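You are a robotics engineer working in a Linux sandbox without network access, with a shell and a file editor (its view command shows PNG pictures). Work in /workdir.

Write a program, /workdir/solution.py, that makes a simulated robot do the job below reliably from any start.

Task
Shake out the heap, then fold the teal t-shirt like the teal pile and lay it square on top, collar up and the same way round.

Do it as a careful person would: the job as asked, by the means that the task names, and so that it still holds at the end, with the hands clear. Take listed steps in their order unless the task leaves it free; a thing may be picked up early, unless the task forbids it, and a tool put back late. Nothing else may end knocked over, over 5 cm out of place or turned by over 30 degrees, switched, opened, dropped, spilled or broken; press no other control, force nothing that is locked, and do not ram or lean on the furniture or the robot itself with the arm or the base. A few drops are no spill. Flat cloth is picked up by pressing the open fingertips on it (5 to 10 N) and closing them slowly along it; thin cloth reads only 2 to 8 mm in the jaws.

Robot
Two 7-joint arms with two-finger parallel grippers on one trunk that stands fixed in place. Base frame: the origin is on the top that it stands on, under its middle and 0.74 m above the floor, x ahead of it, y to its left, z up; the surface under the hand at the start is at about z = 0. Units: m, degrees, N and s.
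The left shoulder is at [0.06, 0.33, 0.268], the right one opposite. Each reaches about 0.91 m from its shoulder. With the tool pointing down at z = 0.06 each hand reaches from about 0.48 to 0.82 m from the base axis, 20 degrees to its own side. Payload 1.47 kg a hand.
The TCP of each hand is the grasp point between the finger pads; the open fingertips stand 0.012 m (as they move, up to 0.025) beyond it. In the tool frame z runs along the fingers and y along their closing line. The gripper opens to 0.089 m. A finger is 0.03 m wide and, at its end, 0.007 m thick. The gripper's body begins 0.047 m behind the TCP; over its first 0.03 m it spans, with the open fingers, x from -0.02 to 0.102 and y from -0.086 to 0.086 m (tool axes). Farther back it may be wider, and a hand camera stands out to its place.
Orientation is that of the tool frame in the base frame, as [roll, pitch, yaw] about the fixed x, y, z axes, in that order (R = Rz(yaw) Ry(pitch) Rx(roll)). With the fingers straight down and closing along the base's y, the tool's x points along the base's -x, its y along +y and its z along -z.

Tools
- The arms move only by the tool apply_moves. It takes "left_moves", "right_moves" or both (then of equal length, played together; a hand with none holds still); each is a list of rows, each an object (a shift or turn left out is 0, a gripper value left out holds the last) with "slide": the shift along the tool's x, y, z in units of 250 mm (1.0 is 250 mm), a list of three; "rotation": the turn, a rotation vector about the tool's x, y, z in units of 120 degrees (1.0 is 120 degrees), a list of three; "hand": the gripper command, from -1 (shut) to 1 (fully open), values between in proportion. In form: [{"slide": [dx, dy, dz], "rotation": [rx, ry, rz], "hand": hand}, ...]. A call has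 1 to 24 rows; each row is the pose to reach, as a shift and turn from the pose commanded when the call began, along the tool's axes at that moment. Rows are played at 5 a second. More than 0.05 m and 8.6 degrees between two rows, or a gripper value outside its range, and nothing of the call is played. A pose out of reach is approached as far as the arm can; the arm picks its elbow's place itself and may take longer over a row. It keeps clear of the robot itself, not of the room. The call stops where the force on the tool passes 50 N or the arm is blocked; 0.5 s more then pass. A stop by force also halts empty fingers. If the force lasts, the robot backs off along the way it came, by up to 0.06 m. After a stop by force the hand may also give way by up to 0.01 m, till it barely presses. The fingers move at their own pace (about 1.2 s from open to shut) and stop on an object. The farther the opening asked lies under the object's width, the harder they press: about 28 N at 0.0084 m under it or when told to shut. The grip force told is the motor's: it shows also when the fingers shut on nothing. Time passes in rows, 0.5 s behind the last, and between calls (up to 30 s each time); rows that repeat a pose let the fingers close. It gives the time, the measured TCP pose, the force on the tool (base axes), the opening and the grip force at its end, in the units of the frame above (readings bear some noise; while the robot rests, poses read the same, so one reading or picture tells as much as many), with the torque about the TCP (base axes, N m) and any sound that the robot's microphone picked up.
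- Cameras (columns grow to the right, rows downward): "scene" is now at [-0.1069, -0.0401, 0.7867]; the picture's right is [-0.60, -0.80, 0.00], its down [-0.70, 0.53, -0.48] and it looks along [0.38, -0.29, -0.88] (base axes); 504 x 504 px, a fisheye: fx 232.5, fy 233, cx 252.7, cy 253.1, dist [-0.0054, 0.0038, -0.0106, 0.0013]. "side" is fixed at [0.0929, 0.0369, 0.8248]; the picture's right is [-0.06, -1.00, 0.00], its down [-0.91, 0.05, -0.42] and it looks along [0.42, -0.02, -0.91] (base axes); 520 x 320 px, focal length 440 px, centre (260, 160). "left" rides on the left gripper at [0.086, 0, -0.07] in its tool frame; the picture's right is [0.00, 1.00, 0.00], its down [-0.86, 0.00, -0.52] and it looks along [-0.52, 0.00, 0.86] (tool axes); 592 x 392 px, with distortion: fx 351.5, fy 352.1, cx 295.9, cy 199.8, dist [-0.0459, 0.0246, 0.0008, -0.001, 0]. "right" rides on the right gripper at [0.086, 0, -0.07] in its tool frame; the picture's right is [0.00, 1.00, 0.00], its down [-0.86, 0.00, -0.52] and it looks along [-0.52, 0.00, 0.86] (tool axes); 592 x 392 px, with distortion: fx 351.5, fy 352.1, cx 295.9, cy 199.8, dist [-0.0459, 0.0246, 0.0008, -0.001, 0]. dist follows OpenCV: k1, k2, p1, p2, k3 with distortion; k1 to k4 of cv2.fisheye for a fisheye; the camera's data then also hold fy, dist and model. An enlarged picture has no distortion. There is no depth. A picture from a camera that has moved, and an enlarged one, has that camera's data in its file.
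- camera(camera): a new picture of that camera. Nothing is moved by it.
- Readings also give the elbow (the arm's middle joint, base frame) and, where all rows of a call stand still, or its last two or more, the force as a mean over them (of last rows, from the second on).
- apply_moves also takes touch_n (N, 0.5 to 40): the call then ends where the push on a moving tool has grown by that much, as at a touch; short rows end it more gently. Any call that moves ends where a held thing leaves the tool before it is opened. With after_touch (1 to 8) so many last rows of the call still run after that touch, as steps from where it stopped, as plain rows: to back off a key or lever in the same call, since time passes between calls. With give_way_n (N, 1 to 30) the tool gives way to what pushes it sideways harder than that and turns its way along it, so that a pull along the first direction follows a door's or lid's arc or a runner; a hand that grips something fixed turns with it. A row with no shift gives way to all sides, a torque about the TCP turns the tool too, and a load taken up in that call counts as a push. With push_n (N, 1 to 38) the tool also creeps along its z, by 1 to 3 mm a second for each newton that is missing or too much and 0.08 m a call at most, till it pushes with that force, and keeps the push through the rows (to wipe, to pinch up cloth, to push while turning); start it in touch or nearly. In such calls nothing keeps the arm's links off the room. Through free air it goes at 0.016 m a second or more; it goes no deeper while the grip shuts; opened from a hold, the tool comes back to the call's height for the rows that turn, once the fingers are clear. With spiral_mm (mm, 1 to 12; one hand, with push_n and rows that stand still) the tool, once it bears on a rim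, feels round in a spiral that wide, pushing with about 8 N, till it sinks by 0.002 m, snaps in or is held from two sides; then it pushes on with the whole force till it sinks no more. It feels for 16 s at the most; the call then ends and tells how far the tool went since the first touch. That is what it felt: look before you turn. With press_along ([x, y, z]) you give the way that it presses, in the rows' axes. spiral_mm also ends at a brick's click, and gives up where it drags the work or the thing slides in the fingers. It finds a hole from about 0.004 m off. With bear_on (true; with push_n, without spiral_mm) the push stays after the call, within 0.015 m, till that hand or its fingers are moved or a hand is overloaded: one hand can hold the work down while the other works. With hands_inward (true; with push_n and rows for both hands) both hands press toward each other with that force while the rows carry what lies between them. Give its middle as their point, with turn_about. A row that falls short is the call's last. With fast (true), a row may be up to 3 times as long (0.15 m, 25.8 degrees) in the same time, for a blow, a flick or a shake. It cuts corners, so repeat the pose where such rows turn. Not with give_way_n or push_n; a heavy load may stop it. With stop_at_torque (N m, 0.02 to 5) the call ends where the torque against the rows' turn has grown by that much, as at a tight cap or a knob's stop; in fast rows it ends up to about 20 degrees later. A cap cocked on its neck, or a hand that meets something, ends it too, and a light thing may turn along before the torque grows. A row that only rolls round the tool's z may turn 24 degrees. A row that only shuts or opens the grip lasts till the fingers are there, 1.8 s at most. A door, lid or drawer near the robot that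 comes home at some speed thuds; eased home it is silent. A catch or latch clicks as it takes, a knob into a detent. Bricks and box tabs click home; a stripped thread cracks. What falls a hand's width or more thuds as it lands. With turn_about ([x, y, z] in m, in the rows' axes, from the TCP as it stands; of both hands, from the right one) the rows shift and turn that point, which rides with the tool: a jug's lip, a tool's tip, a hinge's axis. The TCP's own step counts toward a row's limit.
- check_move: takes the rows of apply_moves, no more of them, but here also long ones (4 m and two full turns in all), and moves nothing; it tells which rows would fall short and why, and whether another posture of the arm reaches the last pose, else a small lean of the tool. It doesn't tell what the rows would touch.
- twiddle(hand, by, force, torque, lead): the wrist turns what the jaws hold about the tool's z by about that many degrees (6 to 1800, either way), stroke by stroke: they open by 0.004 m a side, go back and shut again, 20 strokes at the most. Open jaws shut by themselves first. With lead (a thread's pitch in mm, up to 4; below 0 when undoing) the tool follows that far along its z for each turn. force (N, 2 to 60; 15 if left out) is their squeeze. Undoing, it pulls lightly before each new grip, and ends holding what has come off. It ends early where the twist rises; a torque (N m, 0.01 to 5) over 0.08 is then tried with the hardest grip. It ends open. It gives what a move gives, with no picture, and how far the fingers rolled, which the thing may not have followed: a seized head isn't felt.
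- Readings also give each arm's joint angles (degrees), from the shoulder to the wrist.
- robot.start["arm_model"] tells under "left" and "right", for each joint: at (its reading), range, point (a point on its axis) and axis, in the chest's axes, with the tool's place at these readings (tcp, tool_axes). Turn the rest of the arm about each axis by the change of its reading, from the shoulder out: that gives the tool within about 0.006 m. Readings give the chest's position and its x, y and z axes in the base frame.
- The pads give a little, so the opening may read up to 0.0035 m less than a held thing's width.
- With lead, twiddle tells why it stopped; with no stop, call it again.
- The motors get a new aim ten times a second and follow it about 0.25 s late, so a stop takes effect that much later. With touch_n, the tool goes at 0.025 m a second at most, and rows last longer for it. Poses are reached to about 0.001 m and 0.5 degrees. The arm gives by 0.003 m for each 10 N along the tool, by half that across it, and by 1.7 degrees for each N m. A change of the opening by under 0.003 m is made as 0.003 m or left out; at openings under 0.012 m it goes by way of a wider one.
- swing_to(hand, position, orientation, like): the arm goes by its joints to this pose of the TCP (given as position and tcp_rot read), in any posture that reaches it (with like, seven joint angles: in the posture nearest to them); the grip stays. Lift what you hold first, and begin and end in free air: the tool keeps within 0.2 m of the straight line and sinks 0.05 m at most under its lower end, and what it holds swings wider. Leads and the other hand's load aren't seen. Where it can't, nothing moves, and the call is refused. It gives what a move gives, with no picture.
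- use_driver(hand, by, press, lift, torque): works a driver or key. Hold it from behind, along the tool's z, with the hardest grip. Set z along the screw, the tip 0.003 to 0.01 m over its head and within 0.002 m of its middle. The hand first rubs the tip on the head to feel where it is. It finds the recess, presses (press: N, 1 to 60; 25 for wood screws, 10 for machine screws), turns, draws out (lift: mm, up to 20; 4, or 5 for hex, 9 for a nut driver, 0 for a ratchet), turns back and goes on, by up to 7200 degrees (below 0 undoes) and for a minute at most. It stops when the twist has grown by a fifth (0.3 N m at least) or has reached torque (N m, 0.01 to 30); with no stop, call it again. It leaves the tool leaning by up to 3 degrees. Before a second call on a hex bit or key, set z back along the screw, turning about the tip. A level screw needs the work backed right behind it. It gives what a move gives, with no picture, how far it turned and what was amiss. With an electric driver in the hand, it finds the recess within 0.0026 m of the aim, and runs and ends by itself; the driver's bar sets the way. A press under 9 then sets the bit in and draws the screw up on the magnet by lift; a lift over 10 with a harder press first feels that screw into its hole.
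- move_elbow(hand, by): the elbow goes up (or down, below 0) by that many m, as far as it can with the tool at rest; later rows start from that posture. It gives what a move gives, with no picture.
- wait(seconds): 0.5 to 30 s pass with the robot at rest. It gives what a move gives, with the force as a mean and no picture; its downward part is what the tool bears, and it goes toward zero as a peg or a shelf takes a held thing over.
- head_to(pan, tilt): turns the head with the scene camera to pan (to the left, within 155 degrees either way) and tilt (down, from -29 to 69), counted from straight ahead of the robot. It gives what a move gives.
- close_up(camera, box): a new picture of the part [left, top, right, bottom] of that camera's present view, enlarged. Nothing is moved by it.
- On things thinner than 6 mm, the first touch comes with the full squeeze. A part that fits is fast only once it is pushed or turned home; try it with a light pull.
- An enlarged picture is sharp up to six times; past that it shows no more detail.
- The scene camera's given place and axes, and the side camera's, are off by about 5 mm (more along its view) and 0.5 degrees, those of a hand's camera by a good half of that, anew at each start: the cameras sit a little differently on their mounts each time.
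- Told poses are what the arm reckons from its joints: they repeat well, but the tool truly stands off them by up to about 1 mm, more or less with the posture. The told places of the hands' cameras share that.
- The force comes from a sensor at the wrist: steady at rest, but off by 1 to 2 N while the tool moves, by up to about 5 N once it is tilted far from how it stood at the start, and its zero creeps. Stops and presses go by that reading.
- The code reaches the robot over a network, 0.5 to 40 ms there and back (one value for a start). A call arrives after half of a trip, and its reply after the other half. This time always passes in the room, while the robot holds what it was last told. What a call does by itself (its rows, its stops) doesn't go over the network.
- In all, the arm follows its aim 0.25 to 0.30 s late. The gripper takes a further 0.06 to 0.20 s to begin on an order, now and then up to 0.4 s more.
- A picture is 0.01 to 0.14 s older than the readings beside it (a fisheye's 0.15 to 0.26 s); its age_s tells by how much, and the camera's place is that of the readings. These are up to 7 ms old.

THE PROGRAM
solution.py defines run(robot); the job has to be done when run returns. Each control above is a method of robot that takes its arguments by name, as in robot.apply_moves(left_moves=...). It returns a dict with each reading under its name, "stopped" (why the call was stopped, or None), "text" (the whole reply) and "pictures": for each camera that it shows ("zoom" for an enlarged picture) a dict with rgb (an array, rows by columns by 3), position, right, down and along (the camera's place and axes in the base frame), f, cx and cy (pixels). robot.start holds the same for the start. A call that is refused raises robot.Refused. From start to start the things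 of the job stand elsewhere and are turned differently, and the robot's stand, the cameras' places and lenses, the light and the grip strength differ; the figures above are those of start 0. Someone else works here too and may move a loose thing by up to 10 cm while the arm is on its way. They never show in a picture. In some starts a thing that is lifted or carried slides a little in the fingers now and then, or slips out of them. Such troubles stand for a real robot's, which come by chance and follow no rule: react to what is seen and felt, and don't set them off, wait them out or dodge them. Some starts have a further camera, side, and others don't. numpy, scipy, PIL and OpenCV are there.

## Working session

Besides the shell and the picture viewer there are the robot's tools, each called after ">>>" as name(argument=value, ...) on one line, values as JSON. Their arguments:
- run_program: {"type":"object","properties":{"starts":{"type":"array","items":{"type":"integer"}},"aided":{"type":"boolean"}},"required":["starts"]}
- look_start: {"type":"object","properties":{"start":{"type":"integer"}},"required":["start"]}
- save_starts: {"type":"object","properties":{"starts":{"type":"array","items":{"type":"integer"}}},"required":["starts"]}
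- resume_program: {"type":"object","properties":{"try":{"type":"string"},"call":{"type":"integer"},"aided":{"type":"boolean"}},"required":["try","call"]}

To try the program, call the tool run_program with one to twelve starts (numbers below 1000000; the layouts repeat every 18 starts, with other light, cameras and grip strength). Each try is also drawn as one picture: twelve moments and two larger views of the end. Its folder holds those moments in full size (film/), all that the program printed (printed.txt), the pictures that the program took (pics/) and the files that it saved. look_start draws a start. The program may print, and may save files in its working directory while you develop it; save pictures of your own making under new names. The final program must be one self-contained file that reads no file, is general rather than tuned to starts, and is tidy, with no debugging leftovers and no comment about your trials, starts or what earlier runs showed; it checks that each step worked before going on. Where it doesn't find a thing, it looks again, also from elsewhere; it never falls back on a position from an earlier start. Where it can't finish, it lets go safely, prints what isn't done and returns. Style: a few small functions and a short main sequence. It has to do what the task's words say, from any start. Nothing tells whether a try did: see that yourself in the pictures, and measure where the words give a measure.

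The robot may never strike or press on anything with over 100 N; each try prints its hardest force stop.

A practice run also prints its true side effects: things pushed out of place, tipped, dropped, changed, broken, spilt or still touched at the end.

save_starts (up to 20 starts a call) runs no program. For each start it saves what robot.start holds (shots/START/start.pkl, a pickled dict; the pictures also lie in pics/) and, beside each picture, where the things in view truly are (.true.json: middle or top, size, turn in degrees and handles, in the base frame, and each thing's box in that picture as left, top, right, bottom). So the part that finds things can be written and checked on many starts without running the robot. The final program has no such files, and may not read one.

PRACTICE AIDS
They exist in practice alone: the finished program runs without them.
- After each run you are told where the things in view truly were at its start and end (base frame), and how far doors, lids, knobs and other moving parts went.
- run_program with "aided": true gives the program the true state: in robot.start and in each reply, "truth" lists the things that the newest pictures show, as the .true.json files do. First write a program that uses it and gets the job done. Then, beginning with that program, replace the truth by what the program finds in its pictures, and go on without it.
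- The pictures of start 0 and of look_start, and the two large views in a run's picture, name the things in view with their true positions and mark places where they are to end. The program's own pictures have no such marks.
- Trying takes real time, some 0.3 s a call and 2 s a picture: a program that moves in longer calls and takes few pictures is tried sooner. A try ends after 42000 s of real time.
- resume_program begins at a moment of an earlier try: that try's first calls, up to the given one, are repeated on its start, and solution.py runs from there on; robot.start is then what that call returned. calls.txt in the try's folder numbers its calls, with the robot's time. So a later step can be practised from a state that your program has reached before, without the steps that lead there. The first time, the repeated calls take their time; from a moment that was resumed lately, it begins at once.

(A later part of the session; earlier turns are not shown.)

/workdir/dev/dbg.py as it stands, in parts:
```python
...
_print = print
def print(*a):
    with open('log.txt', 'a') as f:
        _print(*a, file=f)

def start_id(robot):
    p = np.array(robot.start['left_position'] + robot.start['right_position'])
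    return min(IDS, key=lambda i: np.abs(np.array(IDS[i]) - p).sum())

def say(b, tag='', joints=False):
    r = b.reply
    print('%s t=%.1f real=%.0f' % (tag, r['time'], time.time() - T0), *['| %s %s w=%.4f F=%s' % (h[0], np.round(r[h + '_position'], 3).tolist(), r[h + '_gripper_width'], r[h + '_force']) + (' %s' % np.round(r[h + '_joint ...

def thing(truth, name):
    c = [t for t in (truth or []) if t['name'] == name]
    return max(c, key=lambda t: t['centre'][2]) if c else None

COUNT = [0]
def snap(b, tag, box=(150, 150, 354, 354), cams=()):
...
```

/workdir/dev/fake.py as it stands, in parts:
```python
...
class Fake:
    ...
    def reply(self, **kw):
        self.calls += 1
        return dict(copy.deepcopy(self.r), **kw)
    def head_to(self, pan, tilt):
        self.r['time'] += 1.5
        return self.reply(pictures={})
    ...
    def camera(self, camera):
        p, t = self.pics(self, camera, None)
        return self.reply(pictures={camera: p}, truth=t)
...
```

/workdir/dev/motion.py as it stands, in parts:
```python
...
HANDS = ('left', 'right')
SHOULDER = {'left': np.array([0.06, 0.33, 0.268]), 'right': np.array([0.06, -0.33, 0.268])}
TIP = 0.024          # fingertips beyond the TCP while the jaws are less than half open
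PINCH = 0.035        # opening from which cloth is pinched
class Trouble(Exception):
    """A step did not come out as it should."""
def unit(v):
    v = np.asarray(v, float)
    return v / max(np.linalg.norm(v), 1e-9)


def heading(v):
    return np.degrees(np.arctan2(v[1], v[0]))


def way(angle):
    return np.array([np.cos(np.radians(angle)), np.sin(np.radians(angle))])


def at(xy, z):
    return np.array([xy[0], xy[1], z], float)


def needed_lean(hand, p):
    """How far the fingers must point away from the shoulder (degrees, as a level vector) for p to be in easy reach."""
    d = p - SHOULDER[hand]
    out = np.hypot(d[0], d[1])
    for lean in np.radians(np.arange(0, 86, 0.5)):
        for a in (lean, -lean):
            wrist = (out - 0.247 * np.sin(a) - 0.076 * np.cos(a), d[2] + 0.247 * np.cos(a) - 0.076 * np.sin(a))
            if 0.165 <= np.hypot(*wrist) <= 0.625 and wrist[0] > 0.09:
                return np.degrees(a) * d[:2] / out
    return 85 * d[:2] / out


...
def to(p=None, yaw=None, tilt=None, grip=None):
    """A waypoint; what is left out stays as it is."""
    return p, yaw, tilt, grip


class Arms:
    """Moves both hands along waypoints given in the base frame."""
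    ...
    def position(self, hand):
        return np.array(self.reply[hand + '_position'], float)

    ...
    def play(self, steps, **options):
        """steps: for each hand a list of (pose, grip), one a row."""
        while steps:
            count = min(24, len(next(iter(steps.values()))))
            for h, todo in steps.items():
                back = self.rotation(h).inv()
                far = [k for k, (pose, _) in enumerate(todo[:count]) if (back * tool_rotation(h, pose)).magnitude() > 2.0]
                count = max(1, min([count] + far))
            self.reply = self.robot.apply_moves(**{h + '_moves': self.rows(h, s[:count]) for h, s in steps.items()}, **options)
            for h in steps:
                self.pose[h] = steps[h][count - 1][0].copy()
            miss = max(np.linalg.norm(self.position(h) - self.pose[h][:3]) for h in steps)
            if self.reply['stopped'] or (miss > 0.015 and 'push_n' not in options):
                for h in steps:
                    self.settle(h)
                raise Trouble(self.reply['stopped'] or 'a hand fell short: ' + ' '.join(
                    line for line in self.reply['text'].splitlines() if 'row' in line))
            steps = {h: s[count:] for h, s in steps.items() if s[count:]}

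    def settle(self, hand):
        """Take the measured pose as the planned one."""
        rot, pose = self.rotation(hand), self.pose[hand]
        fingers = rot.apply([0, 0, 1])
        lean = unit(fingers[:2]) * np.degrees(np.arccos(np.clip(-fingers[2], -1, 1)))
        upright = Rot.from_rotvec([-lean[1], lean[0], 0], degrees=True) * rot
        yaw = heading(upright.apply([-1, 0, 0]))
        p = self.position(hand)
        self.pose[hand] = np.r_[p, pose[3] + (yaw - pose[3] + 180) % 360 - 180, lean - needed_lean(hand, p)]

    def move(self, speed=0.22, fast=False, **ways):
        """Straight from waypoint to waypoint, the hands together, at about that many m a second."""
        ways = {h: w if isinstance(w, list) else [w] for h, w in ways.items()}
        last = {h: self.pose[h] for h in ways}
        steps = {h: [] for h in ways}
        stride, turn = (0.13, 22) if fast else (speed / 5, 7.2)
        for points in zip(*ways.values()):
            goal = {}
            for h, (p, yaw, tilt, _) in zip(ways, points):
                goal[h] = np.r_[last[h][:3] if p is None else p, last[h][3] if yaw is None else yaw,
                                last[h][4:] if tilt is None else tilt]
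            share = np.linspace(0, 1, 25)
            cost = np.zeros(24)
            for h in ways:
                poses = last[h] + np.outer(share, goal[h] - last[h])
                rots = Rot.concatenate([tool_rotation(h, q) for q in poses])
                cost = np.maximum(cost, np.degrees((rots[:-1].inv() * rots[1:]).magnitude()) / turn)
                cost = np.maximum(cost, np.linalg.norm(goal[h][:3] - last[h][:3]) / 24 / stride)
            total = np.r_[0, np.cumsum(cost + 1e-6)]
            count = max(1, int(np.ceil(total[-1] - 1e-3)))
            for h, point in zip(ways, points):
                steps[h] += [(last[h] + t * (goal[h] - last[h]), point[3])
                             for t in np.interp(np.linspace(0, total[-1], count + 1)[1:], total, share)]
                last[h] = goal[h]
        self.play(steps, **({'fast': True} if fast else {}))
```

View /workdir/tmp/v.png

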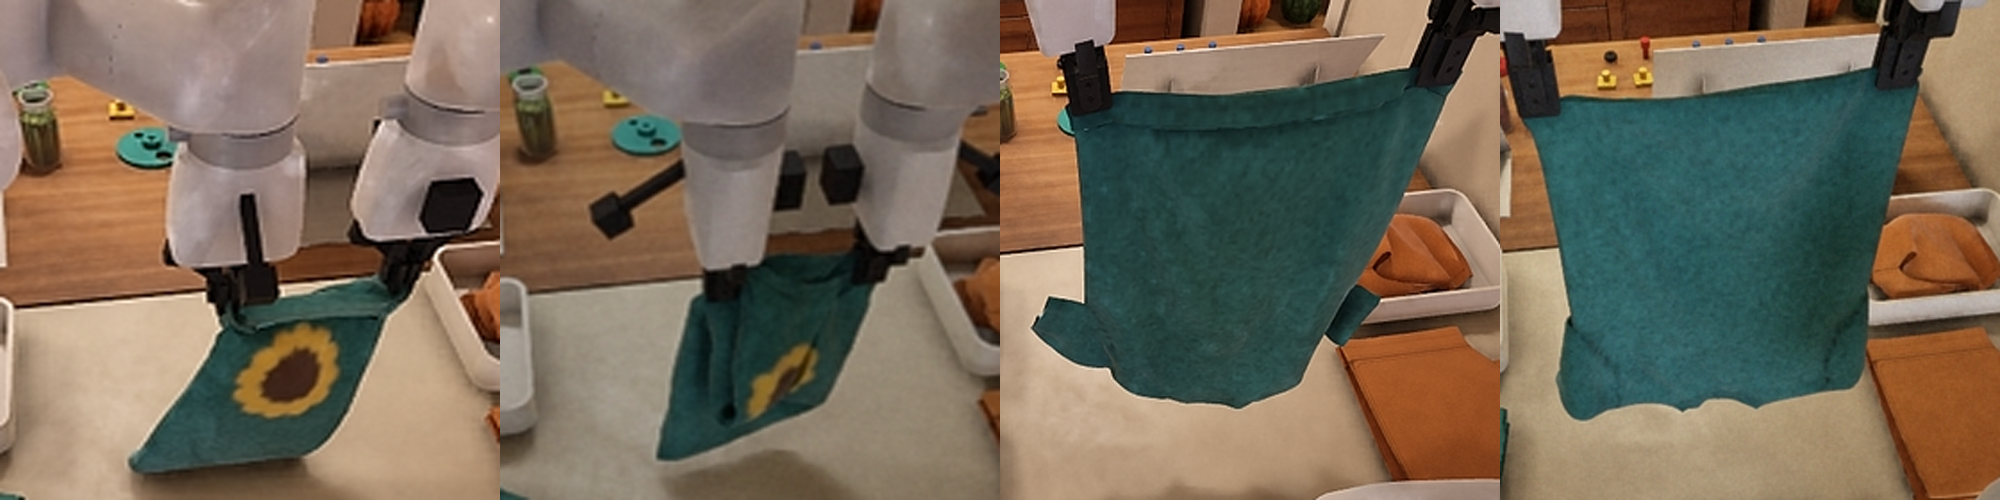

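```bash
cd /workdir && python3 - <<'E'
s=open('dev/motion.py').read()
old=s[s.index('def needed_lean'):s.index('def to(')]
new='''def needed_lean(hand, p, tilt):
    """By how much more the fingers must lean from or toward the shoulder (degrees, as a level vector) for easy reach."""
    d = p - SHOULDER[hand]
    extra = np.outer(np.arange(1, 340) // 2 * 0.5 * (-1) ** np.arange(339), unit(d[:2]))
    lean = np.radians(tilt + extra)
    angle = np.linalg.norm(lean, axis=1)
    fingers = np.c_[lean * np.sinc(angle / np.pi)[:, None], -np.cos(angle)]
    flange = d - 0.247 * fingers
    along = (flange * fingers).sum(1)
    aside = flange - along[:, None] * fingers
    wrist = flange - 0.076 * aside / np.linalg.norm(aside, axis=1)[:, None]
    span = np.linalg.norm(wrist, axis=1)
    fault = np.maximum(abs(span - 0.4) - 0.235, 0) + np.maximum(0.09 - wrist[:, :2] @ unit(d[:2]), 0)
    return extra[np.argmin(fault)]


def tool_rotation(hand, pose):
    """pose: x, y, z, yaw, tilt x, tilt y. At yaw 0 the fingers close along y and the camera is on the robot's side."""
    lean = pose[4:6] + needed_lean(hand, pose[:3], pose[4:6])
    return Rot.from_rotvec([lean[1], -lean[0], 0], degrees=True) * Rot.from_euler('yz', [180, pose[3]], degrees=True)


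'''
s=s.replace(old,new)
s=s.replace("lean - needed_lean(hand, p)]","lean]")
old=s[s.index('    def move('):]
new='''    def move(self, speed=0.22, ease=0, **ways):
        """From waypoint to waypoint, the hands together, at about that many m a second.

        With ease (seconds) the hands gather and lose speed gradually and pass through the waypoints."""
        ways = {h: w if isinstance(w, list) else [w] for h, w in ways.items()}
        fast = speed > 0.24
        turn = np.clip(speed * 34, 7.2, 22)
        poses = {h: [self.pose[h]] for h in ways}
        grips = {h: [None] for h in ways}
        for h in ways:
            for p, yaw, tilt, grip in ways[h]:
                last = poses[h][-1]
                goal = np.r_[last[:3] if p is None else p, last[3] if yaw is None else yaw, last[4:] if tilt is None else tilt]
                poses[h] += list(np.linspace(last, goal, 13)[1:])
                grips[h] += [grip] * 12
        cost = 1e-6
        for h in ways:
            poses[h] = np.array(poses[h])
            rots = Rot.concatenate([tool_rotation(h, q) for q in poses[h]])
            cost = np.maximum(cost, np.degrees((rots[:-1].inv() * rots[1:]).magnitude()) / turn)
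            cost = np.maximum(cost, np.linalg.norm(np.diff(poses[h][:, :3], axis=0), axis=1) * 5 / speed)
        total = np.r_[0, np.cumsum(cost)]
        if ease:
            pace = np.cumsum(np.convolve(np.ones(int(np.ceil(total[-1]))), np.ones(int(ease * 5))))
            marks = pace / pace[-1] * total[-1]
        else:
            marks = np.concatenate([np.linspace(a, b, max(1, int(np.ceil(b - a - 1e-3))) + 1)[1:]
                                    for a, b in zip(total[:-1:12], total[12::12])])
        places = np.interp(marks, total, np.arange(len(total)))
        self.play({h: [(np.array([np.interp(k, np.arange(len(total)), column) for column in poses[h].T]), grips[h][int(np.ceil(k - 1e-6))])
                       for k in places] for h in ways}, **({'fast': True} if fast else {}))
'''
s=s.replace(old,new)
open('dev/motion.py','w').write(s)
E
cat > dev/e6.py <<'E'
HIGH = (150, 60, 354, 300)
WIDE = (100, 100, 404, 404)
SIDE = {'left': 1, 'right': -1}
PARK = {'left': np.array([0.33, 0.36, 0.30]), 'right': np.array([0.33, -0.54, 0.30])}
FAST = 0.62
DRY = False
LENGTH = 0.457


def best_yaw(b, hand, closing, stations, camera=None):
    """Yaw whose jaws close along the heading `closing` and that stays within the wrist's range at all (place, turn) stations."""
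    def cost(yaw):
        off = max(abs(yaw + turn - heading(np.asarray(xy[:2]) - SHOULDER[hand][:2]) - 180 * SIDE[hand]) for xy, turn in stations)
        wrong = camera is not None and way(yaw + 180) @ camera < 0
        return abs(yaw - b.pose[hand][3]) + 20 * max(off - 155, 0) + 2000 * wrong
    return min((closing - 90 + 180 * k for k in range(-4, 5)), key=cost)


def park(b, hands=HANDS):
    b.move(FAST, **{h: [to(at(b.pose[h], max(0.16, b.pose[h][2]))), to(PARK[h], tilt=(0, 0))] for h in hands})


def low(z):
    return max(z, 0.105) if DRY else z


def pinch(b, spots, width=PINCH, push=7, top=0.012, cams=()):
    b.move(FAST, **{h: [to(at(xy, 0.17), yaw, (0, 0), width)] + [to(at(xy, low(TIP + top + 0.03)))] * 2 + [to(at(xy, low(TIP + top)))] for h, (xy, yaw) in spots.items()})
    hold = 3 + int(top / 0.012)
    if not DRY:
        b.play({h: [(b.pose[h], width)] * hold + [(b.pose[h], 0.0)] for h in spots}, push_n=push)
    for h in spots:
        b.pose[h][2] = b.position(h)[2]
    say(b, 'pinched', True)
    peek(b, 'pinch', cams)


def peek(b, tag, cams):
    COUNT[0] += 1
    for c in (() if DRY else cams):
        q = b.robot.camera(camera=c)['pictures'][c]
        cv2.imwrite('h%02d_%s_%s.png' % (COUNT[0], tag, c), q['rgb'][:, :, ::-1])


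def release(b, hands, width=PINCH):
    say(b, 'release', True)
    b.move(**{h: [to(grip=width), to(b.pose[h][:3] + [0, 0, 0.04])] for h in hands})


def both(centre, z, across, half, yaws=(None, None), tilt=None):
    """Waypoints for both hands; across: heading from the right hand to the left."""
    return {h: to(at(np.asarray(centre) + SIDE[h] * half * way(across), low(z)), y, tilt) for h, y in zip(HANDS, yaws)}


def chain(*points):
    return {h: [p[h] for p in points] for h in points[0]}


def shake(b):
    b.play({h: [(b.pose[h] + [dx, 0, dz, 0, 0, 0], None) for dx, dz in ((0.05, -0.08), (-0.03, 0), (0.05, -0.08), (-0.03, 0), (0, 0))] for h in HANDS}, fast=True)


def run(robot):
    try:
        job(robot)
    except Trouble as e:
        print('TROUBLE', e)
        _print('TROUBLE', e)


#          layout, lift, tilt, opening, hem inset, hem opening, hem across
VAR = {3: (35, 0.09, 0, 0.035, 0.018, 0.03, 0), 12: (35, 0.135, 0, 0.035, 0.012, 0.03, 0), 11: (-20, 0.11, 20, 0.035, 0.018, 0.03, 0),
       16: (-20, 0.11, 0, 0.024, 0.012, 0.024, 0), 0: (35, 0.11, 0, 0.028, 0.009, 0.03, 0), 1: (-20, 0.135, 20, 0.028, 0.012, 0.03, 1)}


def job(robot):
    b = Arms(robot)
    sid = start_id(robot)
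    HD, LIFT, TILT, OPEN, INSET, HEMOPEN, ACROSS = VAR[sid]
    b.reply = robot.head_to(pan=-8, tilt=58)
    s = thing(robot.start['truth'], 'teal t-shirt')
    pile = thing(robot.start['truth'], 'folded teal t-shirt')
    y0 = s['centre'][1] - 0.13
    C = lambda s: np.array(s['own_corners'])[:, :2]
    c = C(s)
    swap = c[2, 1] > c[3, 1]
    A, B = (c[2], c[3]) if swap else (c[3], c[2])
    if not DRY:
        b.move(FAST, left=to(at(A + [0.0, 0.1], 0.27), 130, grip=PINCH), right=to(at(B + [0, -0.05], 0.27), -5, grip=PINCH))
        pinch(b, {'left': (A, 205), 'right': (B, -5)})
        b.move(left=[to(at(A, 0.12)), to(at([0.47, y0 + 0.18], 0.40), 225)], right=[to(at(B, 0.12)), to(at([0.45, y0 - 0.18], 0.40), -10)])
        shake(b)
        if swap:
            b.move(**chain(both([0.45, y0 + 0.12], 0.37, 40, 0.18, (200, -10)), both([0.45, y0 + 0.21], 0.31, -3, 0.18, (175, -20)), both([0.435, y0 - 0.03], 0.09, -3, 0.18)))
        else:
            b.move(**chain(both([0.33, y0], 0.31, 90, 0.18), both([0.60, y0], 0.07, 90, 0.18)))
        release(b, HANDS)
    park(b)
    s = snap(b, 'laid1')
    c = C(s)
    mid = np.array(s['centre'][:2])
    if DRY:
        c = np.array([[0.28, y0 + 0.24], [0.59, y0 + 0.22]] if swap else [[0.329, y0 + 0.145], [0.365, y0 - 0.167]])
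        mid = np.array([0.5, y0])
    across = unit(c[0] - c[1])
    along = np.array([across[1], -across[0]])
    if along @ (mid - c[0]) < 0:
        along = -along
    inward = 0.022 if ACROSS else 0.016
    L, R = c[0] - inward * across + INSET * along, c[1] + inward * across + INSET * along
    e, n = way(HD), way(HD + 90)
    collar = np.array([0.645, y0 + 0.115]) if HD > 0 else np.array([0.67, y0 - 0.075])
    Q = lambda d, v: collar - d * e + v * n
    turn = HD + 90 - heading(across) % 360
    closing = heading(across if ACROSS else along)
    yl, yr = [best_yaw(b, h, closing, [(xy, 0), (Q(0, SIDE[h] * 0.14), turn), (Q(0.44, SIDE[h] * 0.14), turn)]) for h, xy in zip(HANDS, (L, R))]
    print('yaws', yl, yr, 'turn', turn)
    pinch(b, {'left': (L, yl), 'right': (R, yr)}, HEMOPEN, cams=HANDS)
    mid = (L + R) / 2
    half = 0.156 - inward - (0.012 if ACROSS else 0)
    h0 = heading(across) % 360
    b.move(**chain(both(mid + 0.1 * along, 0.25, h0 + 0.3 * turn, half, (yl + 0.3 * turn, yr + 0.3 * turn)),
                   both(Q(0.22, 0), 0.45, h0 + 0.7 * turn, half, (yl + 0.7 * turn, yr + 0.7 * turn)),
                   both(Q(0.22, 0), 0.53, HD + 90, half, (yl + turn, yr + turn))))
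    shake(b)
    lean = e * (25 if HD > 0 else 55)
    b.move(0.16, 1.1, **chain(both(Q(-0.02, 0), 0.48, HD + 90, half, tilt=lean)))
    snap(b, 'hang2', HIGH)
    peek(b, 'hang', HANDS)
    b.move(**chain(both(Q(-0.01, 0), 0.45, HD + 90, half), both(Q(0.39, 0), 0.075, HD + 90, half, tilt=e * 0), both(Q(LENGTH - INSET - 0.008, 0), 0.036, HD + 90, half)))
    release(b, HANDS, 0.03)
    park(b)
    s = snap(b, 'laid2')
    if not DRY:
        if s['lies_open'] < 0.7:
            raise Trouble('not flat')
        c = C(s)
        neck = np.array(s['neck'][:2])
        e = unit(neck - (c[0] + c[1]) / 2)
        n = np.array([-e[1], e[0]])
        collar = neck + 0.011 * e
        length = (collar - (c[0] + c[1]) / 2) @ e
    else:
        length = LENGTH
    print('length', length, 'heading', heading(e))
    FOLD = 0.096
    far, near = ('left', 'right') if HD > 0 else ('right', 'left')
    depth = {far: 0.042, near: length - 0.02}
    for side, drag in ((1, 0.055), (-1, 0.012)):
        pinch(b, {h: (Q(d, side * FOLD), best_yaw(b, h, heading(n), [(Q(d, side * FOLD), 0), (Q(d, 0), 0), (Q(d, side * 0.15), 0)])) for h, d in depth.items()}, OPEN, cams=HANDS)
        top = {far: LIFT, near: max(0.075, LIFT - 0.03)}
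        P = lambda h, v, z, tilt=None: to(at(Q(depth[h], side * (FOLD + v)), low(TIP + z)), None, tilt)
        b.move(0.15, **{h: [P(h, -0.2 * t, 0.55 * t), P(h, -0.7 * t, t)] for h, t in top.items()})
        snap(b, 'ridge', WIDE)
        peek(b, 'top', HANDS)
        b.move(0.15, **{h: [P(h, -0.45 * t, 0.8 * t), P(h, -0.012, 0.03, -side * n * TILT), P(h, drag - 0.006, 0.012)] for h, t in top.items()})
        peek(b, 'low', HANDS)
        release(b, HANDS, 0.03)
        park(b)
        s = snap(b, 'tucked')
        if DRY:
            collar = collar + side * drag * n
        else:
            collar = np.array(s['neck'][:2]) + 0.011 * e
    pa, ph = way(pile['yaw'] + 90), pile['yaw'] + 180
    pc = np.array(pile['centre'][:2])
    hd = heading(n)
    half = 0.063
    spots = {h: Q(0.231, SIDE[h] * half) for h in HANDS}
    pinch(b, {h: (xy, best_yaw(b, h, heading(e), [(xy, 0)], SIDE[h] * n)) for h, xy in spots.items()}, width=0.04, top=0.02, push=8, cams=HANDS)
    b.move(0.15, 0.8, **chain(both(Q(0.231, 0), 0.325, hd, half)))
    snap(b, 'lifted', WIDE, cams=() if DRY or 'side' not in robot.start['pictures'] else ['side'])
    peek(b, 'lifted', HANDS)
    yaws = [b.pose[h][3] + ph - hd for h in HANDS]
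    R = lambda u, z: both(pc + u * pa, 0.042 + TIP + z, ph, half, yaws)
    b.move(0.2, 0.8, **chain(R(0.13, 0.24)))
    snap(b, 'over', WIDE)
    b.move(0.15, **chain(R(0.125, 0.215), R(-0.06, 0.05), R(-0.105, 0.022)))
    peek(b, 'down', HANDS)
    release(b, HANDS, 0.04)
    b.move(FAST, left=[to(at(b.pose['left'], 0.2)), to(at([0.3, 0.6], 0.3))], right=[to(at(b.pose['right'], 0.2)), to(at([0.35, -0.3], 0.3))])
    snap(b, 'done')
    snap(b, 'donezoom', (150, 200, 260, 310), cams=() if DRY or 'side' not in robot.start['pictures'] else ['side'])
E
cat dev/motion.py dev/dbg.py dev/e6.py | sed 's/^DRY = False/DRY = True/' > solution.py
mkdir -p tmp/fake && cd tmp/fake && rm -f * && python3 - <<'E'
import sys; sys.path[:0]=['/workdir','/workdir/dev']
import solution, fake, time
for s in (3,12,11,16,0,1):
    t=time.time(); r=fake.Fake(s); solution.run(r); print(s,r.calls,r.r['time'],time.time()-t)
E
grep -i -e yaws -e trouble log.txt
```

```text
3 36 49.3 0.3711857795715332
12 36 50.89999999999999 0.3755002021789551
11 38 53.8 0.38251614570617676
16 38 53.59999999999999 0.37564659118652344
0 37 52.849999999999994 0.36827898025512695
1 38 54.8 0.3667891025543213
yaws 96.581944655178 -83.418055344822 turn 28.418055344821994
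yaws 96.581944655178 -83.418055344822 turn 28.418055344821994
yaws 96.581944655178 -83.418055344822 turn -26.581944655178006
yaws 96.581944655178 -83.418055344822 turn -26.581944655178006
yaws 176.30861401354872 -3.69138598645128 turn -51.30861401354872
yaws 266.3086140135487 -93.69138598645128 turn -106.30861401354872
```

>>> run_program(starts=[3,12,11,16,0,1], aided=true)

```text
start 3: the program ran to its end; ended at 48 s after 30 calls; force stops 0; side effects: none; picture: runs/009_start3/film.png
truly, at the start (base frame, m): teal t-shirt middle [0.459, -0.073, 0.032], its own corners (two of the hem, then the upper outer ends) [[0.455, 0.006, 0.001], [0.464, -0.066, 0.001], [0.361, -0.123, 0.001], [0.536, -0.018, 0.001]], the middle of its top edge [0.437, -0.157, 0.005], 20% lying open; folded teal t-shirt middle [0.306, 0.182, 0.031], turned -103.0 degrees; folded teal t-shirt middle [0.304, 0.184, 0.01], turned -105.0 degrees; laundry tray middle [0.61, 0.212, 0.03], turned -91.0 degrees; storm peg middle [0.42, 0.37, 0.008], turned -100.0 degrees; storm peg middle [0.36, 0.37, 0.008], turned -82.0 degrees; peg tin middle [0.25, 0.37, 0.02], turned -90.0 degrees
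truly, at the end (base frame, m): teal t-shirt middle [0.459, -0.073, 0.032], its own corners (two of the hem, then the upper outer ends) [[0.455, 0.006, 0.001], [0.464, -0.066, 0.001], [0.361, -0.123, 0.001], [0.536, -0.018, 0.001]], the middle of its top edge [0.437, -0.157, 0.005], 20% lying open; folded teal t-shirt middle [0.306, 0.182, 0.031], turned -103.0 degrees; folded teal t-shirt middle [0.304, 0.184, 0.01], turned -105.0 degrees; laundry tray middle [0.61, 0.212, 0.03], turned -91.0 degrees; storm peg middle [0.42, 0.37, 0.008], turned -100.0 degrees; storm peg middle [0.36, 0.37, 0.008], turned -82.0 degrees; peg tin middle [0.25, 0.37, 0.02], turned -90.0 degrees
TROUBLE a hand fell short: left hand out of reach, approached as far as the arm can: row 8 (row 8: joint 7 at its end (1 is at the shoulder); short by 0.02 m and 3.0 degrees)

start 12: the program ran to its end; ended at 50 s after 30 calls; force stops 0; side effects: none; picture: runs/009_start12/film.png
truly, at the start (base frame, m): teal t-shirt middle [0.459, -0.073, 0.032], its own corners (two of the hem, then the upper outer ends) [[0.455, 0.006, 0.001], [0.464, -0.066, 0.001], [0.361, -0.123, 0.001], [0.536, -0.018, 0.001]], the middle of its top edge [0.437, -0.157, 0.005], 20% lying open; folded teal t-shirt middle [0.31, 0.172, 0.031], turned -89.0 degrees; folded teal t-shirt middle [0.309, 0.175, 0.01], turned -92.0 degrees; laundry tray middle [0.608, 0.236, 0.03], turned -94.0 degrees; storm peg middle [0.42, 0.37, 0.008], turned -100.0 degrees; storm peg middle [0.36, 0.37, 0.008], turned -82.0 degrees; peg tin middle [0.25, 0.37, 0.02], turned -90.0 degrees
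truly, at the end (base frame, m): teal t-shirt middle [0.459, -0.073, 0.032], its own corners (two of the hem, then the upper outer ends) [[0.455, 0.006, 0.001], [0.464, -0.066, 0.001], [0.361, -0.123, 0.001], [0.536, -0.018, 0.001]], the middle of its top edge [0.437, -0.157, 0.005], 20% lying open; folded teal t-shirt middle [0.31, 0.172, 0.031], turned -89.0 degrees; folded teal t-shirt middle [0.309, 0.175, 0.01], turned -92.0 degrees; laundry tray middle [0.608, 0.236, 0.03], turned -94.0 degrees; storm peg middle [0.42, 0.37, 0.008], turned -100.0 degrees; storm peg middle [0.36, 0.37, 0.008], turned -82.0 degrees; peg tin middle [0.25, 0.37, 0.02], turned -90.0 degrees
TROUBLE a hand fell short: left hand out of reach, approached as far as the arm can: row 10 (row 10: the arm would meet the robot's body; short by 0.003 m and 0.0 degrees)

start 11: the program ran to its end; ended at 11 s after 6 calls; force stops 0; side effects: none; picture: runs/009_start11/film.png
truly, at the start (base frame, m): teal t-shirt middle [0.459, -0.073, 0.032], its own corners (two of the hem, then the upper outer ends) [[0.455, 0.006, 0.001], [0.464, -0.066, 0.001], [0.361, -0.123, 0.001], [0.536, -0.018, 0.001]], the middle of its top edge [0.437, -0.157, 0.005], 20% lying open; folded teal t-shirt middle [0.324, 0.196, 0.031], turned -103.0 degrees; folded teal t-shirt middle [0.323, 0.197, 0.01], turned -106.0 degrees; laundry tray middle [0.607, 0.254, 0.03], turned -89.0 degrees; storm peg middle [0.42, 0.37, 0.008], turned -100.0 degrees; storm peg middle [0.36, 0.37, 0.008], turned -82.0 degrees; peg tin middle [0.25, 0.37, 0.02], turned -90.0 degrees
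truly, at the end (base frame, m): teal t-shirt middle [0.459, -0.073, 0.032], its own corners (two of the hem, then the upper outer ends) [[0.455, 0.006, 0.001], [0.464, -0.066, 0.001], [0.361, -0.123, 0.001], [0.536, -0.018, 0.001]], the middle of its top edge [0.437, -0.157, 0.005], 20% lying open
TROUBLE a hand fell short:

start 16: the program ran to its end; ended at 59 s after 38 calls; force stops 0; side effects: none; picture: runs/009_start16/film.png
truly, at the start (base frame, m): teal t-shirt middle [0.459, -0.073, 0.032], its own corners (two of the hem, then the upper outer ends) [[0.455, 0.006, 0.001], [0.464, -0.066, 0.001], [0.361, -0.123, 0.001], [0.536, -0.018, 0.001]], the middle of its top edge [0.437, -0.157, 0.005], 20% lying open; folded teal t-shirt middle [0.295, 0.157, 0.031], turned -89.0 degrees; folded teal t-shirt middle [0.294, 0.16, 0.01], turned -92.0 degrees; laundry tray middle [0.595, 0.228, 0.03], turned -93.0 degrees; storm peg middle [0.36, 0.37, 0.008], turned -82.0 degrees; storm peg middle [0.42, 0.37, 0.008], turned -100.0 degrees
truly, at the end (base frame, m): teal t-shirt middle [0.459, -0.073, 0.031], its own corners (two of the hem, then the upper outer ends) [[0.455, 0.006, 0.001], [0.464, -0.066, 0.001], [0.361, -0.123, 0.001], [0.536, -0.018, 0.001]], the middle of its top edge [0.437, -0.157, 0.005], 20% lying open; peg tin middle [0.25, 0.37, 0.02], turned -90.0 degrees; storm peg middle [0.36, 0.37, 0.008], turned -82.0 degrees; storm peg middle [0.42, 0.37, 0.008], turned -100.0 degrees; folded orange shorts middle [0.329, -0.624, 0.024], turned -89.0 degrees; folded orange shorts middle [0.309, -0.627, 0.008], turned -91.0 degrees

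start 0: the program ran to its end; ended at 53 s after 31 calls; force stops 0; side effects: none; picture: runs/009_start0/film.png
truly, at the start (base frame, m): teal t-shirt middle [0.441, -0.067, 0.032], its own corners (two of the hem, then the upper outer ends) [[0.445, -0.146, 0.001], [0.436, -0.074, 0.001], [0.539, -0.018, 0.001], [0.364, -0.122, 0.001]], the middle of its top edge [0.463, 0.017, 0.005], 21% lying open; folded teal t-shirt middle [0.304, 0.184, 0.031], turned -110.0 degrees; folded teal t-shirt middle [0.303, 0.191, 0.01], turned -113.0 degrees; laundry tray middle [0.619, 0.245, 0.03], turned -90.0 degrees; storm peg middle [0.42, 0.37, 0.008], turned -100.0 degrees; storm peg middle [0.36, 0.37, 0.008], turned -82.0 degrees; peg tin middle [0.25, 0.37, 0.02], turned -90.0 degrees
truly, at the end (base frame, m): teal t-shirt middle [0.44, -0.067, 0.031], its own corners (two of the hem, then the upper outer ends) [[0.445, -0.146, 0.001], [0.436, -0.074, 0.001], [0.539, -0.018, 0.001], [0.364, -0.122, 0.001]], the middle of its top edge [0.463, 0.017, 0.005], 21% lying open; folded teal t-shirt middle [0.304, 0.184, 0.031], turned -110.0 degrees; folded teal t-shirt middle [0.303, 0.191, 0.01], turned -113.0 degrees; laundry tray middle [0.619, 0.245, 0.03], turned -90.0 degrees; storm peg middle [0.42, 0.37, 0.008], turned -100.0 degrees; storm peg middle [0.36, 0.37, 0.008], turned -82.0 degrees
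TROUBLE a hand fell short: left hand out of reach, approached as far as the arm can: row 7 (row 7: joint 7 at its end (1 is at the shoulder); short by 0.009 m and 2.0 degrees)

start 1: the program ran to its end; ended at 29 s after 18 calls; force stops 0; side effects: none; picture: runs/009_start1/film.png
truly, at the start (base frame, m): teal t-shirt middle [0.441, 0.033, 0.032], its own corners (two of the hem, then the upper outer ends) [[0.445, -0.046, 0.001], [0.436, 0.026, 0.001], [0.539, 0.082, 0.001], [0.364, -0.022, 0.001]], the middle of its top edge [0.463, 0.117, 0.005], 21% lying open; folded teal t-shirt middle [0.319, 0.274, 0.031], turned -91.0 degrees; folded teal t-shirt middle [0.318, 0.276, 0.01], turned -93.0 degrees; storm peg middle [0.36, 0.47, 0.008], turned -82.0 degrees; storm peg middle [0.42, 0.47, 0.008], turned -100.0 degrees; peg tin middle [0.25, 0.47, 0.02], turned -90.0 degrees; laundry tray middle [0.597, 0.339, 0.03], turned -88.0 degrees
truly, at the end (base frame, m): teal t-shirt middle [0.441, 0.033, 0.032], its own corners (two of the hem, then the upper outer ends) [[0.445, -0.046, 0.001], [0.436, 0.026, 0.001], [0.539, 0.082, 0.001], [0.364, -0.022, 0.001]], the middle of its top edge [0.463, 0.117, 0.005], 21% lying open; folded teal t-shirt middle [0.319, 0.274, 0.031], turned -91.0 degrees; folded teal t-shirt middle [0.318, 0.276, 0.01], turned -93.0 degrees; leaflet middle [0.931, -0.3, 0.133], turned 90.0 degrees; orange shorts middle [0.614, -0.499, 0.038], its own corners (two of the hem, then the upper outer ends) [[0.568, -0.489, 0.005], [0.577, -0.619, 0.005], [0.682, -0.617, 0.01], [0.707, -0.469, 0.006]], the middle of its top edge [0.634, -0.575, 0.005], 18% lying open; peg tin middle [0.25, 0.47, 0.02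], turned -90.0 degrees; storm peg middle [0.36, 0.47, 0.008], turned -82.0 degrees; laundry tray middle [0.597, 0.339, 0.03], turned -88.0 degrees; storm peg middle [0.42, 0.47, 0.008], turned -100.0 degrees; laundry tray middle [0.62, -0.52, 0.03], turned -90.0 degrees
TROUBLE a hand fell short: right hand out of reach, approached as far as the arm can: row 5 (row 5: joint 1 at its end (1 is at the shoulder); short by 0.015 m and 4.0 degrees)
```

```bash
cd /workdir; for s in 3 12 11 16 0 1; do echo == $s; grep -v centre runs/009_start$s/log.txt | sed 's/w=[0-9.]* F=\[[^]]*\]//g; s/real=[0-9]*//' | grep -e pinched -e release -e TROUBLE -e over -e lifted -e yaws| cut -c1-200; done; tail -3 runs/009_start11/calls.txt | cut -c1-600
```

```text
== 3
yaws 96.581944655178 -83.418055344822 turn 28.418055344821994
pinched t=6.6  | l [0.348, -0.072, 0.105]  [29, 16, 26, 121, -10, 46, -22] | r [0.38, -0.353, 0.104]  [54, -31, -60, 155, -37, 48, -73]
release t=19.8  | l [0.21, -0.22, 0.105]  [51, 30, 28, 101, -17, 53, 31] | r [0.374, -0.449, 0.103]  [50, -41, -73, 151, -49, 56, -109]
pinched t=24.8  | l [0.556, -0.032, 0.103]  [42, 35, -8, 89, 5, 56, -111] | r [0.233, -0.26, 0.104]  [21, -47, 2, 175, 1, 59, -14]
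release t=27.6  | l [0.527, 0.007, 0.105]  [42, 27, -9, 103, 5, 51, -114] | r [0.204, -0.22, 0.105]  [30, -49, 10, 175, 8, 61, -4]
pinched t=33.1  | l [0.635, -0.145, 0.104]  [42, 61, -6, 47, 6, 63, -108] | r [0.31, -0.373, 0.104]  [16, -37, -29, 168, -24, 48, -27]
release t=35.5  | l [0.638, -0.151, 0.105]  [43, 61, -8, 47, 8, 61, -108] | r [0.315, -0.378, 0.105]  [15, -35, -30, 167, -23, 47, -29]
pinched t=42.9  | l [0.394, -0.134, 0.105]  [38, 28, 18, 102, -11, 52, -174] | r [0.467, -0.236, 0.106]  [15, 1, -2, 138, 0, 41, 68]
s17_lifted t=45.7  | l [0.395, -0.134, 0.325]  | r [0.468, -0.238, 0.325] 
TROUBLE a hand fell short: left hand out of reach, approached as far as the arm can: row 8 (row 8: joint 7 at its end (1 is at the shoulder); short by 0.02 m and 3.0 degrees)
== 12
yaws 96.581944655178 -83.418055344822 turn 28.418055344821994
pinched t=4.9  | l [0.343, -0.072, 0.102]  [35, 15, 20, 122, -7, 45, -24] | r [0.375, -0.355, 0.104]  [51, -31, -58, 156, -36, 48, -73]
release t=16.8  | l [0.206, -0.223, 0.106]  [56, 29, 22, 101, -13, 52, 29] | r [0.368, -0.453, 0.105]  [48, -43, -71, 151, -50, 57, -109]
pinched t=23.3  | l [0.556, -0.033, 0.106]  [46, 36, -13, 89, 9, 57, -114] | r [0.232, -0.26, 0.106]  [20, -48, 2, 175, 2, 60, -14]
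release t=27.0  | l [0.527, 0.007, 0.105]  [47, 27, -14, 102, 8, 51, -116] | r [0.203, -0.219, 0.104]  [29, -48, 10, 175, 8, 61, -4]
pinched t=32.6  | l [0.635, -0.144, 0.102]  [44, 61, -10, 47, 10, 64, -109] | r [0.312, -0.373, 0.104]  [15, -36, -29, 168, -23, 47, -27]
release t=36.4  | l [0.638, -0.151, 0.105]  [45, 61, -12, 48, 12, 61, -109] | r [0.314, -0.378, 0.104]  [16, -35, -30, 167, -23, 47, -29]
pinched t=43.7  | l [0.395, -0.132, 0.103]  [39, 29, 18, 101, -11, 53, -174] | r [0.466, -0.237, 0.105]  [15, 1, -2, 138, 0, 41, 68]
s17_lifted t=46.4  | l [0.396, -0.133, 0.325]  | r [0.467, -0.237, 0.325] 
TROUBLE a hand fell short: left hand out of reach, approached as far as the arm can: row 10 (row 10: the arm would meet the robot's body; short by 0.003 m and 0.0 degrees)
== 11
yaws 96.581944655178 -83.418055344822 turn -26.581944655178006
pinched t=6.3  | l [0.348, -0.071, 0.105]  [28, 16, 28, 121, -10, 46, -22] | r [0.381, -0.352, 0.106]  [54, -32, -61, 154, -38, 49, -72]
TROUBLE a hand fell short: 
== 16
yaws 96.581944655178 -83.418055344822 turn -26.581944655178006
pinched t=6.2  | l [0.342, -0.072, 0.104]  [32, 15, 23, 122, -8, 45, -22] | r [0.374, -0.353, 0.104]  [51, -32, -58, 156, -37, 48, -73]
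release t=18.1  | l [0.307, 0.003, 0.105]  [27, 0, 26, 140, 0, 41, -57] | r [0.213, -0.259, 0.104]  [50, -53, -30, 174, -24, 68, -25]
pinched t=23.6  | l [0.294, -0.039, 0.105]  [50, 4, 8, 134, -1, 42, -142] | r [0.664, -0.174, 0.104]  [160, -48, -132, 84, -38, 65, 55]
release t=27.1  | l [0.308, 0.008, 0.105]  [46, -1, 7, 140, 0, 40, -148] | r [0.68, -0.128, 0.105]  [169, -54, -132, 73, -39, 70, 58]
pinched t=34.0  | l [0.244, -0.167, 0.104]  [89, 21, -20, 112, 10, 48, -137] | r [0.617, -0.303, 0.104]  [133, -43, -119, 103, -43, 61, 50]
release t=37.0  | l [0.243, -0.173, 0.105]  [87, 22, -18, 112, 9, 48, -136] | r [0.614, -0.307, 0.105]  [131, -42, -118, 104, -42, 61, 49]
pinched t=46.7  | l [0.489, -0.1, 0.106]  [58, 34, -17, 91, 12, 56, 107] | r [0.446, -0.218, 0.106]  [43, -2, -27, 141, -1, 40, 127]
s17_lifted t=49.5  | l [0.489, -0.1, 0.326]  | r [0.446, -0.216, 0.325] 
s19_over t=52.7  | l [0.424, 0.222, 0.306]  | r [0.426, 0.096, 0.307] 
release t=56.5  | l [0.19, 0.217, 0.104]  [52, -49, -13, 174, -10, 64, 140] | r [0.191, 0.091, 0.104]  [73, 5, 0, 133, 0, 42, 162]
== 0
yaws 176.30861401354872 -3.69138598645128 turn -51.30861401354872
pinched t=8.7  | l [0.296, 0.032, 0.105]  [-14, -13, 66, 145, 18, 42, 35] | r [0.574, 0.014, 0.104]  [173, -53, -120, 85, -48, 70, -116]
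release t=21.1  | l [0.205, -0.22, 0.105]  [30, 42, 56, 100, -40, 61, 45] | r [0.367, -0.452, 0.104]  [46, -39, -69, 152, -47, 54, -111]
pinched t=27.2  | l [0.557, -0.026, 0.104]  [19, 36, 21, 90, -15, 57, -100] | r [0.231, -0.255, 0.104]  [19, -48, 6, 175, 5, 59, -15]
release t=32.2  | l [0.528, 0.012, 0.104]  [14, 28, 23, 103, -13, 51, -102] | r [0.205, -0.214, 0.105]  [28, -48, 14, 175, 11, 60, -5]
pinched t=37.5  | l [0.634, -0.139, 0.102]  [30, 62, 21, 47, -20, 66, -99] | r [0.311, -0.367, 0.104]  [12, -36, -24, 168, -20, 46, -29]
release t=41.3  | l [0.638, -0.144, 0.106]  [30, 61, 21, 48, -20, 63, -98] | r [0.314, -0.37, 0.105]  [13, -35, -26, 168, -20, 47, -29]
pinched t=48.1  | l [0.395, -0.127, 0.104]  [28, 30, 30, 102, -18, 53, -170] | r [0.467, -0.231, 0.104]  [12, 2, 2, 137, 0, 41, 69]
s17_lifted t=50.9  | l [0.394, -0.128, 0.325]  | r [0.467, -0.231, 0.325] 
TROUBLE a hand fell short: left hand out of reach, approached as far as the arm can: row 7 (row 7: joint 7 at its end (1 is at the shoulder); short by 0.009 m and 2.0 degrees)
== 1
yaws 266.3086140135487 -93.69138598645128 turn -106.30861401354872
pinched t=8.2  | l [0.302, 0.13, 0.105]  [-5, -26, 47, 157, 27, 44, 106] | r [0.567, 0.112, 0.106]  [61, 53, -34, 66, 29, 69, -59]
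release t=21.2  | l [0.302, 0.094, 0.104]  [4, -18, 42, 153, 17, 41, 11] | r [0.216, -0.138, 0.105]  [81, -41, -35, 169, -29, 50, 92]
pinched t=26.0  | l [0.292, 0.068, 0.104]  [3, -15, 46, 151, 17, 42, 16] | r [0.665, -0.07, 0.099]  [167, -67, -111, 69, -61, 81, 69]
TROUBLE a hand fell short: right hand out of reach, approached as far as the arm can: row 5 (row 5: joint 1 at its end (1 is at the shoulder); short by 0.015 m and 4.0 degrees)
4 6.3 s apply_moves
5 9.5 s apply_moves
6 11.1 s apply_moves
```

```bash
cd /workdir && python3 - <<'E'
s=open('dev/e6.py').read()
old=s[s.index('VAR = {'):s.index('def job')]
s=s.replace(old,'''VAR = {3: (30, 0.09, 0, 0.035, 0.018, 0.03, 0), 12: (30, 0.135, 0, 0.035, 0.012, 0.03, 0), 11: (30, 0.11, 20, 0.035, 0.018, 0.03, 0),
       16: (30, 0.11, 0, 0.024, 0.012, 0.024, 0), 0: (30, 0.11, 0, 0.028, 0.009, 0.03, 0), 1: (30, 0.135, 20, 0.028, 0.012, 0.03, 1)}


''')
s=s.replace("VAR[sid]","VAR.get(sid, VAR[1])")
s=s.replace("best_yaw(b, h, heading(e), [(xy, 0)], SIDE[h] * n)","best_yaw(b, h, heading(e), [(xy, 0), (pc, ph - hd)], SIDE[h] * n)")
s=s.replace("""        return abs(yaw - b.pose[hand][3]) + 20 * max(off - 155, 0) + 2000 * wrong""","""        return abs(yaw - b.pose[hand][3]) + 20 * max(off - 155, 0) + 5000 * wrong""")
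s=s.replace("collar = np.array([0.645, y0 + 0.115])","collar = np.array([0.645 - 0.04 * (sid == 6), y0 + 0.115])")
open('dev/e6.py','w').write(s)
s=open('dev/motion.py').read()
old=s[s.index("            miss = max("):s.index("            steps = {h: s[count:]")]
new='''            short = [line for line in self.reply['text'].splitlines() if 'out of reach' in line]
            miss = max(np.linalg.norm(self.position(h) - self.pose[h][:3]) for h in steps)
            if self.reply['stopped'] or (short and miss > 0.01):
                for h in steps:
                    self.settle(h)
                raise Trouble(self.reply['stopped'] or short[0])
'''
s=s.replace(old,new)
open('dev/motion.py','w').write(s)
E
cat dev/motion.py dev/dbg.py dev/e6.py | sed 's/^DRY = False/DRY = True/' > solution.py
cd tmp/fake && rm -f * && python3 - <<'E'
import sys; sys.path[:0]=['/workdir','/workdir/dev']
import solution, fake, time
for s in (0,8,7,6,5,17):
    t=time.time(); r=fake.Fake(s); solution.run(r); print(s,r.calls,r.r['time'],time.time()-t)
E
grep -i -e yaws -e trouble log.txt
```

```text
0 37 52.25 0.40003347396850586
8 38 53.79999999999999 0.4232490062713623
7 38 54.4 0.421755313873291
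6 38 54.399999999999984 0.4381754398345947
5 38 53.79999999999999 0.4384183883666992
17 39 54.74999999999999 0.4255099296569824
yaws 176.30861401354872 -3.69138598645128 turn -56.30861401354872
yaws 86.30861401354872 -93.69138598645128 turn -56.30861401354872
yaws 86.30861401354872 -93.69138598645128 turn -56.30861401354872
yaws 86.30861401354872 -93.69138598645128 turn -56.30861401354872
yaws 86.30861401354872 -93.69138598645128 turn -56.30861401354872
yaws 6.581944655178006 -173.418055344822 turn 23.418055344821994
```

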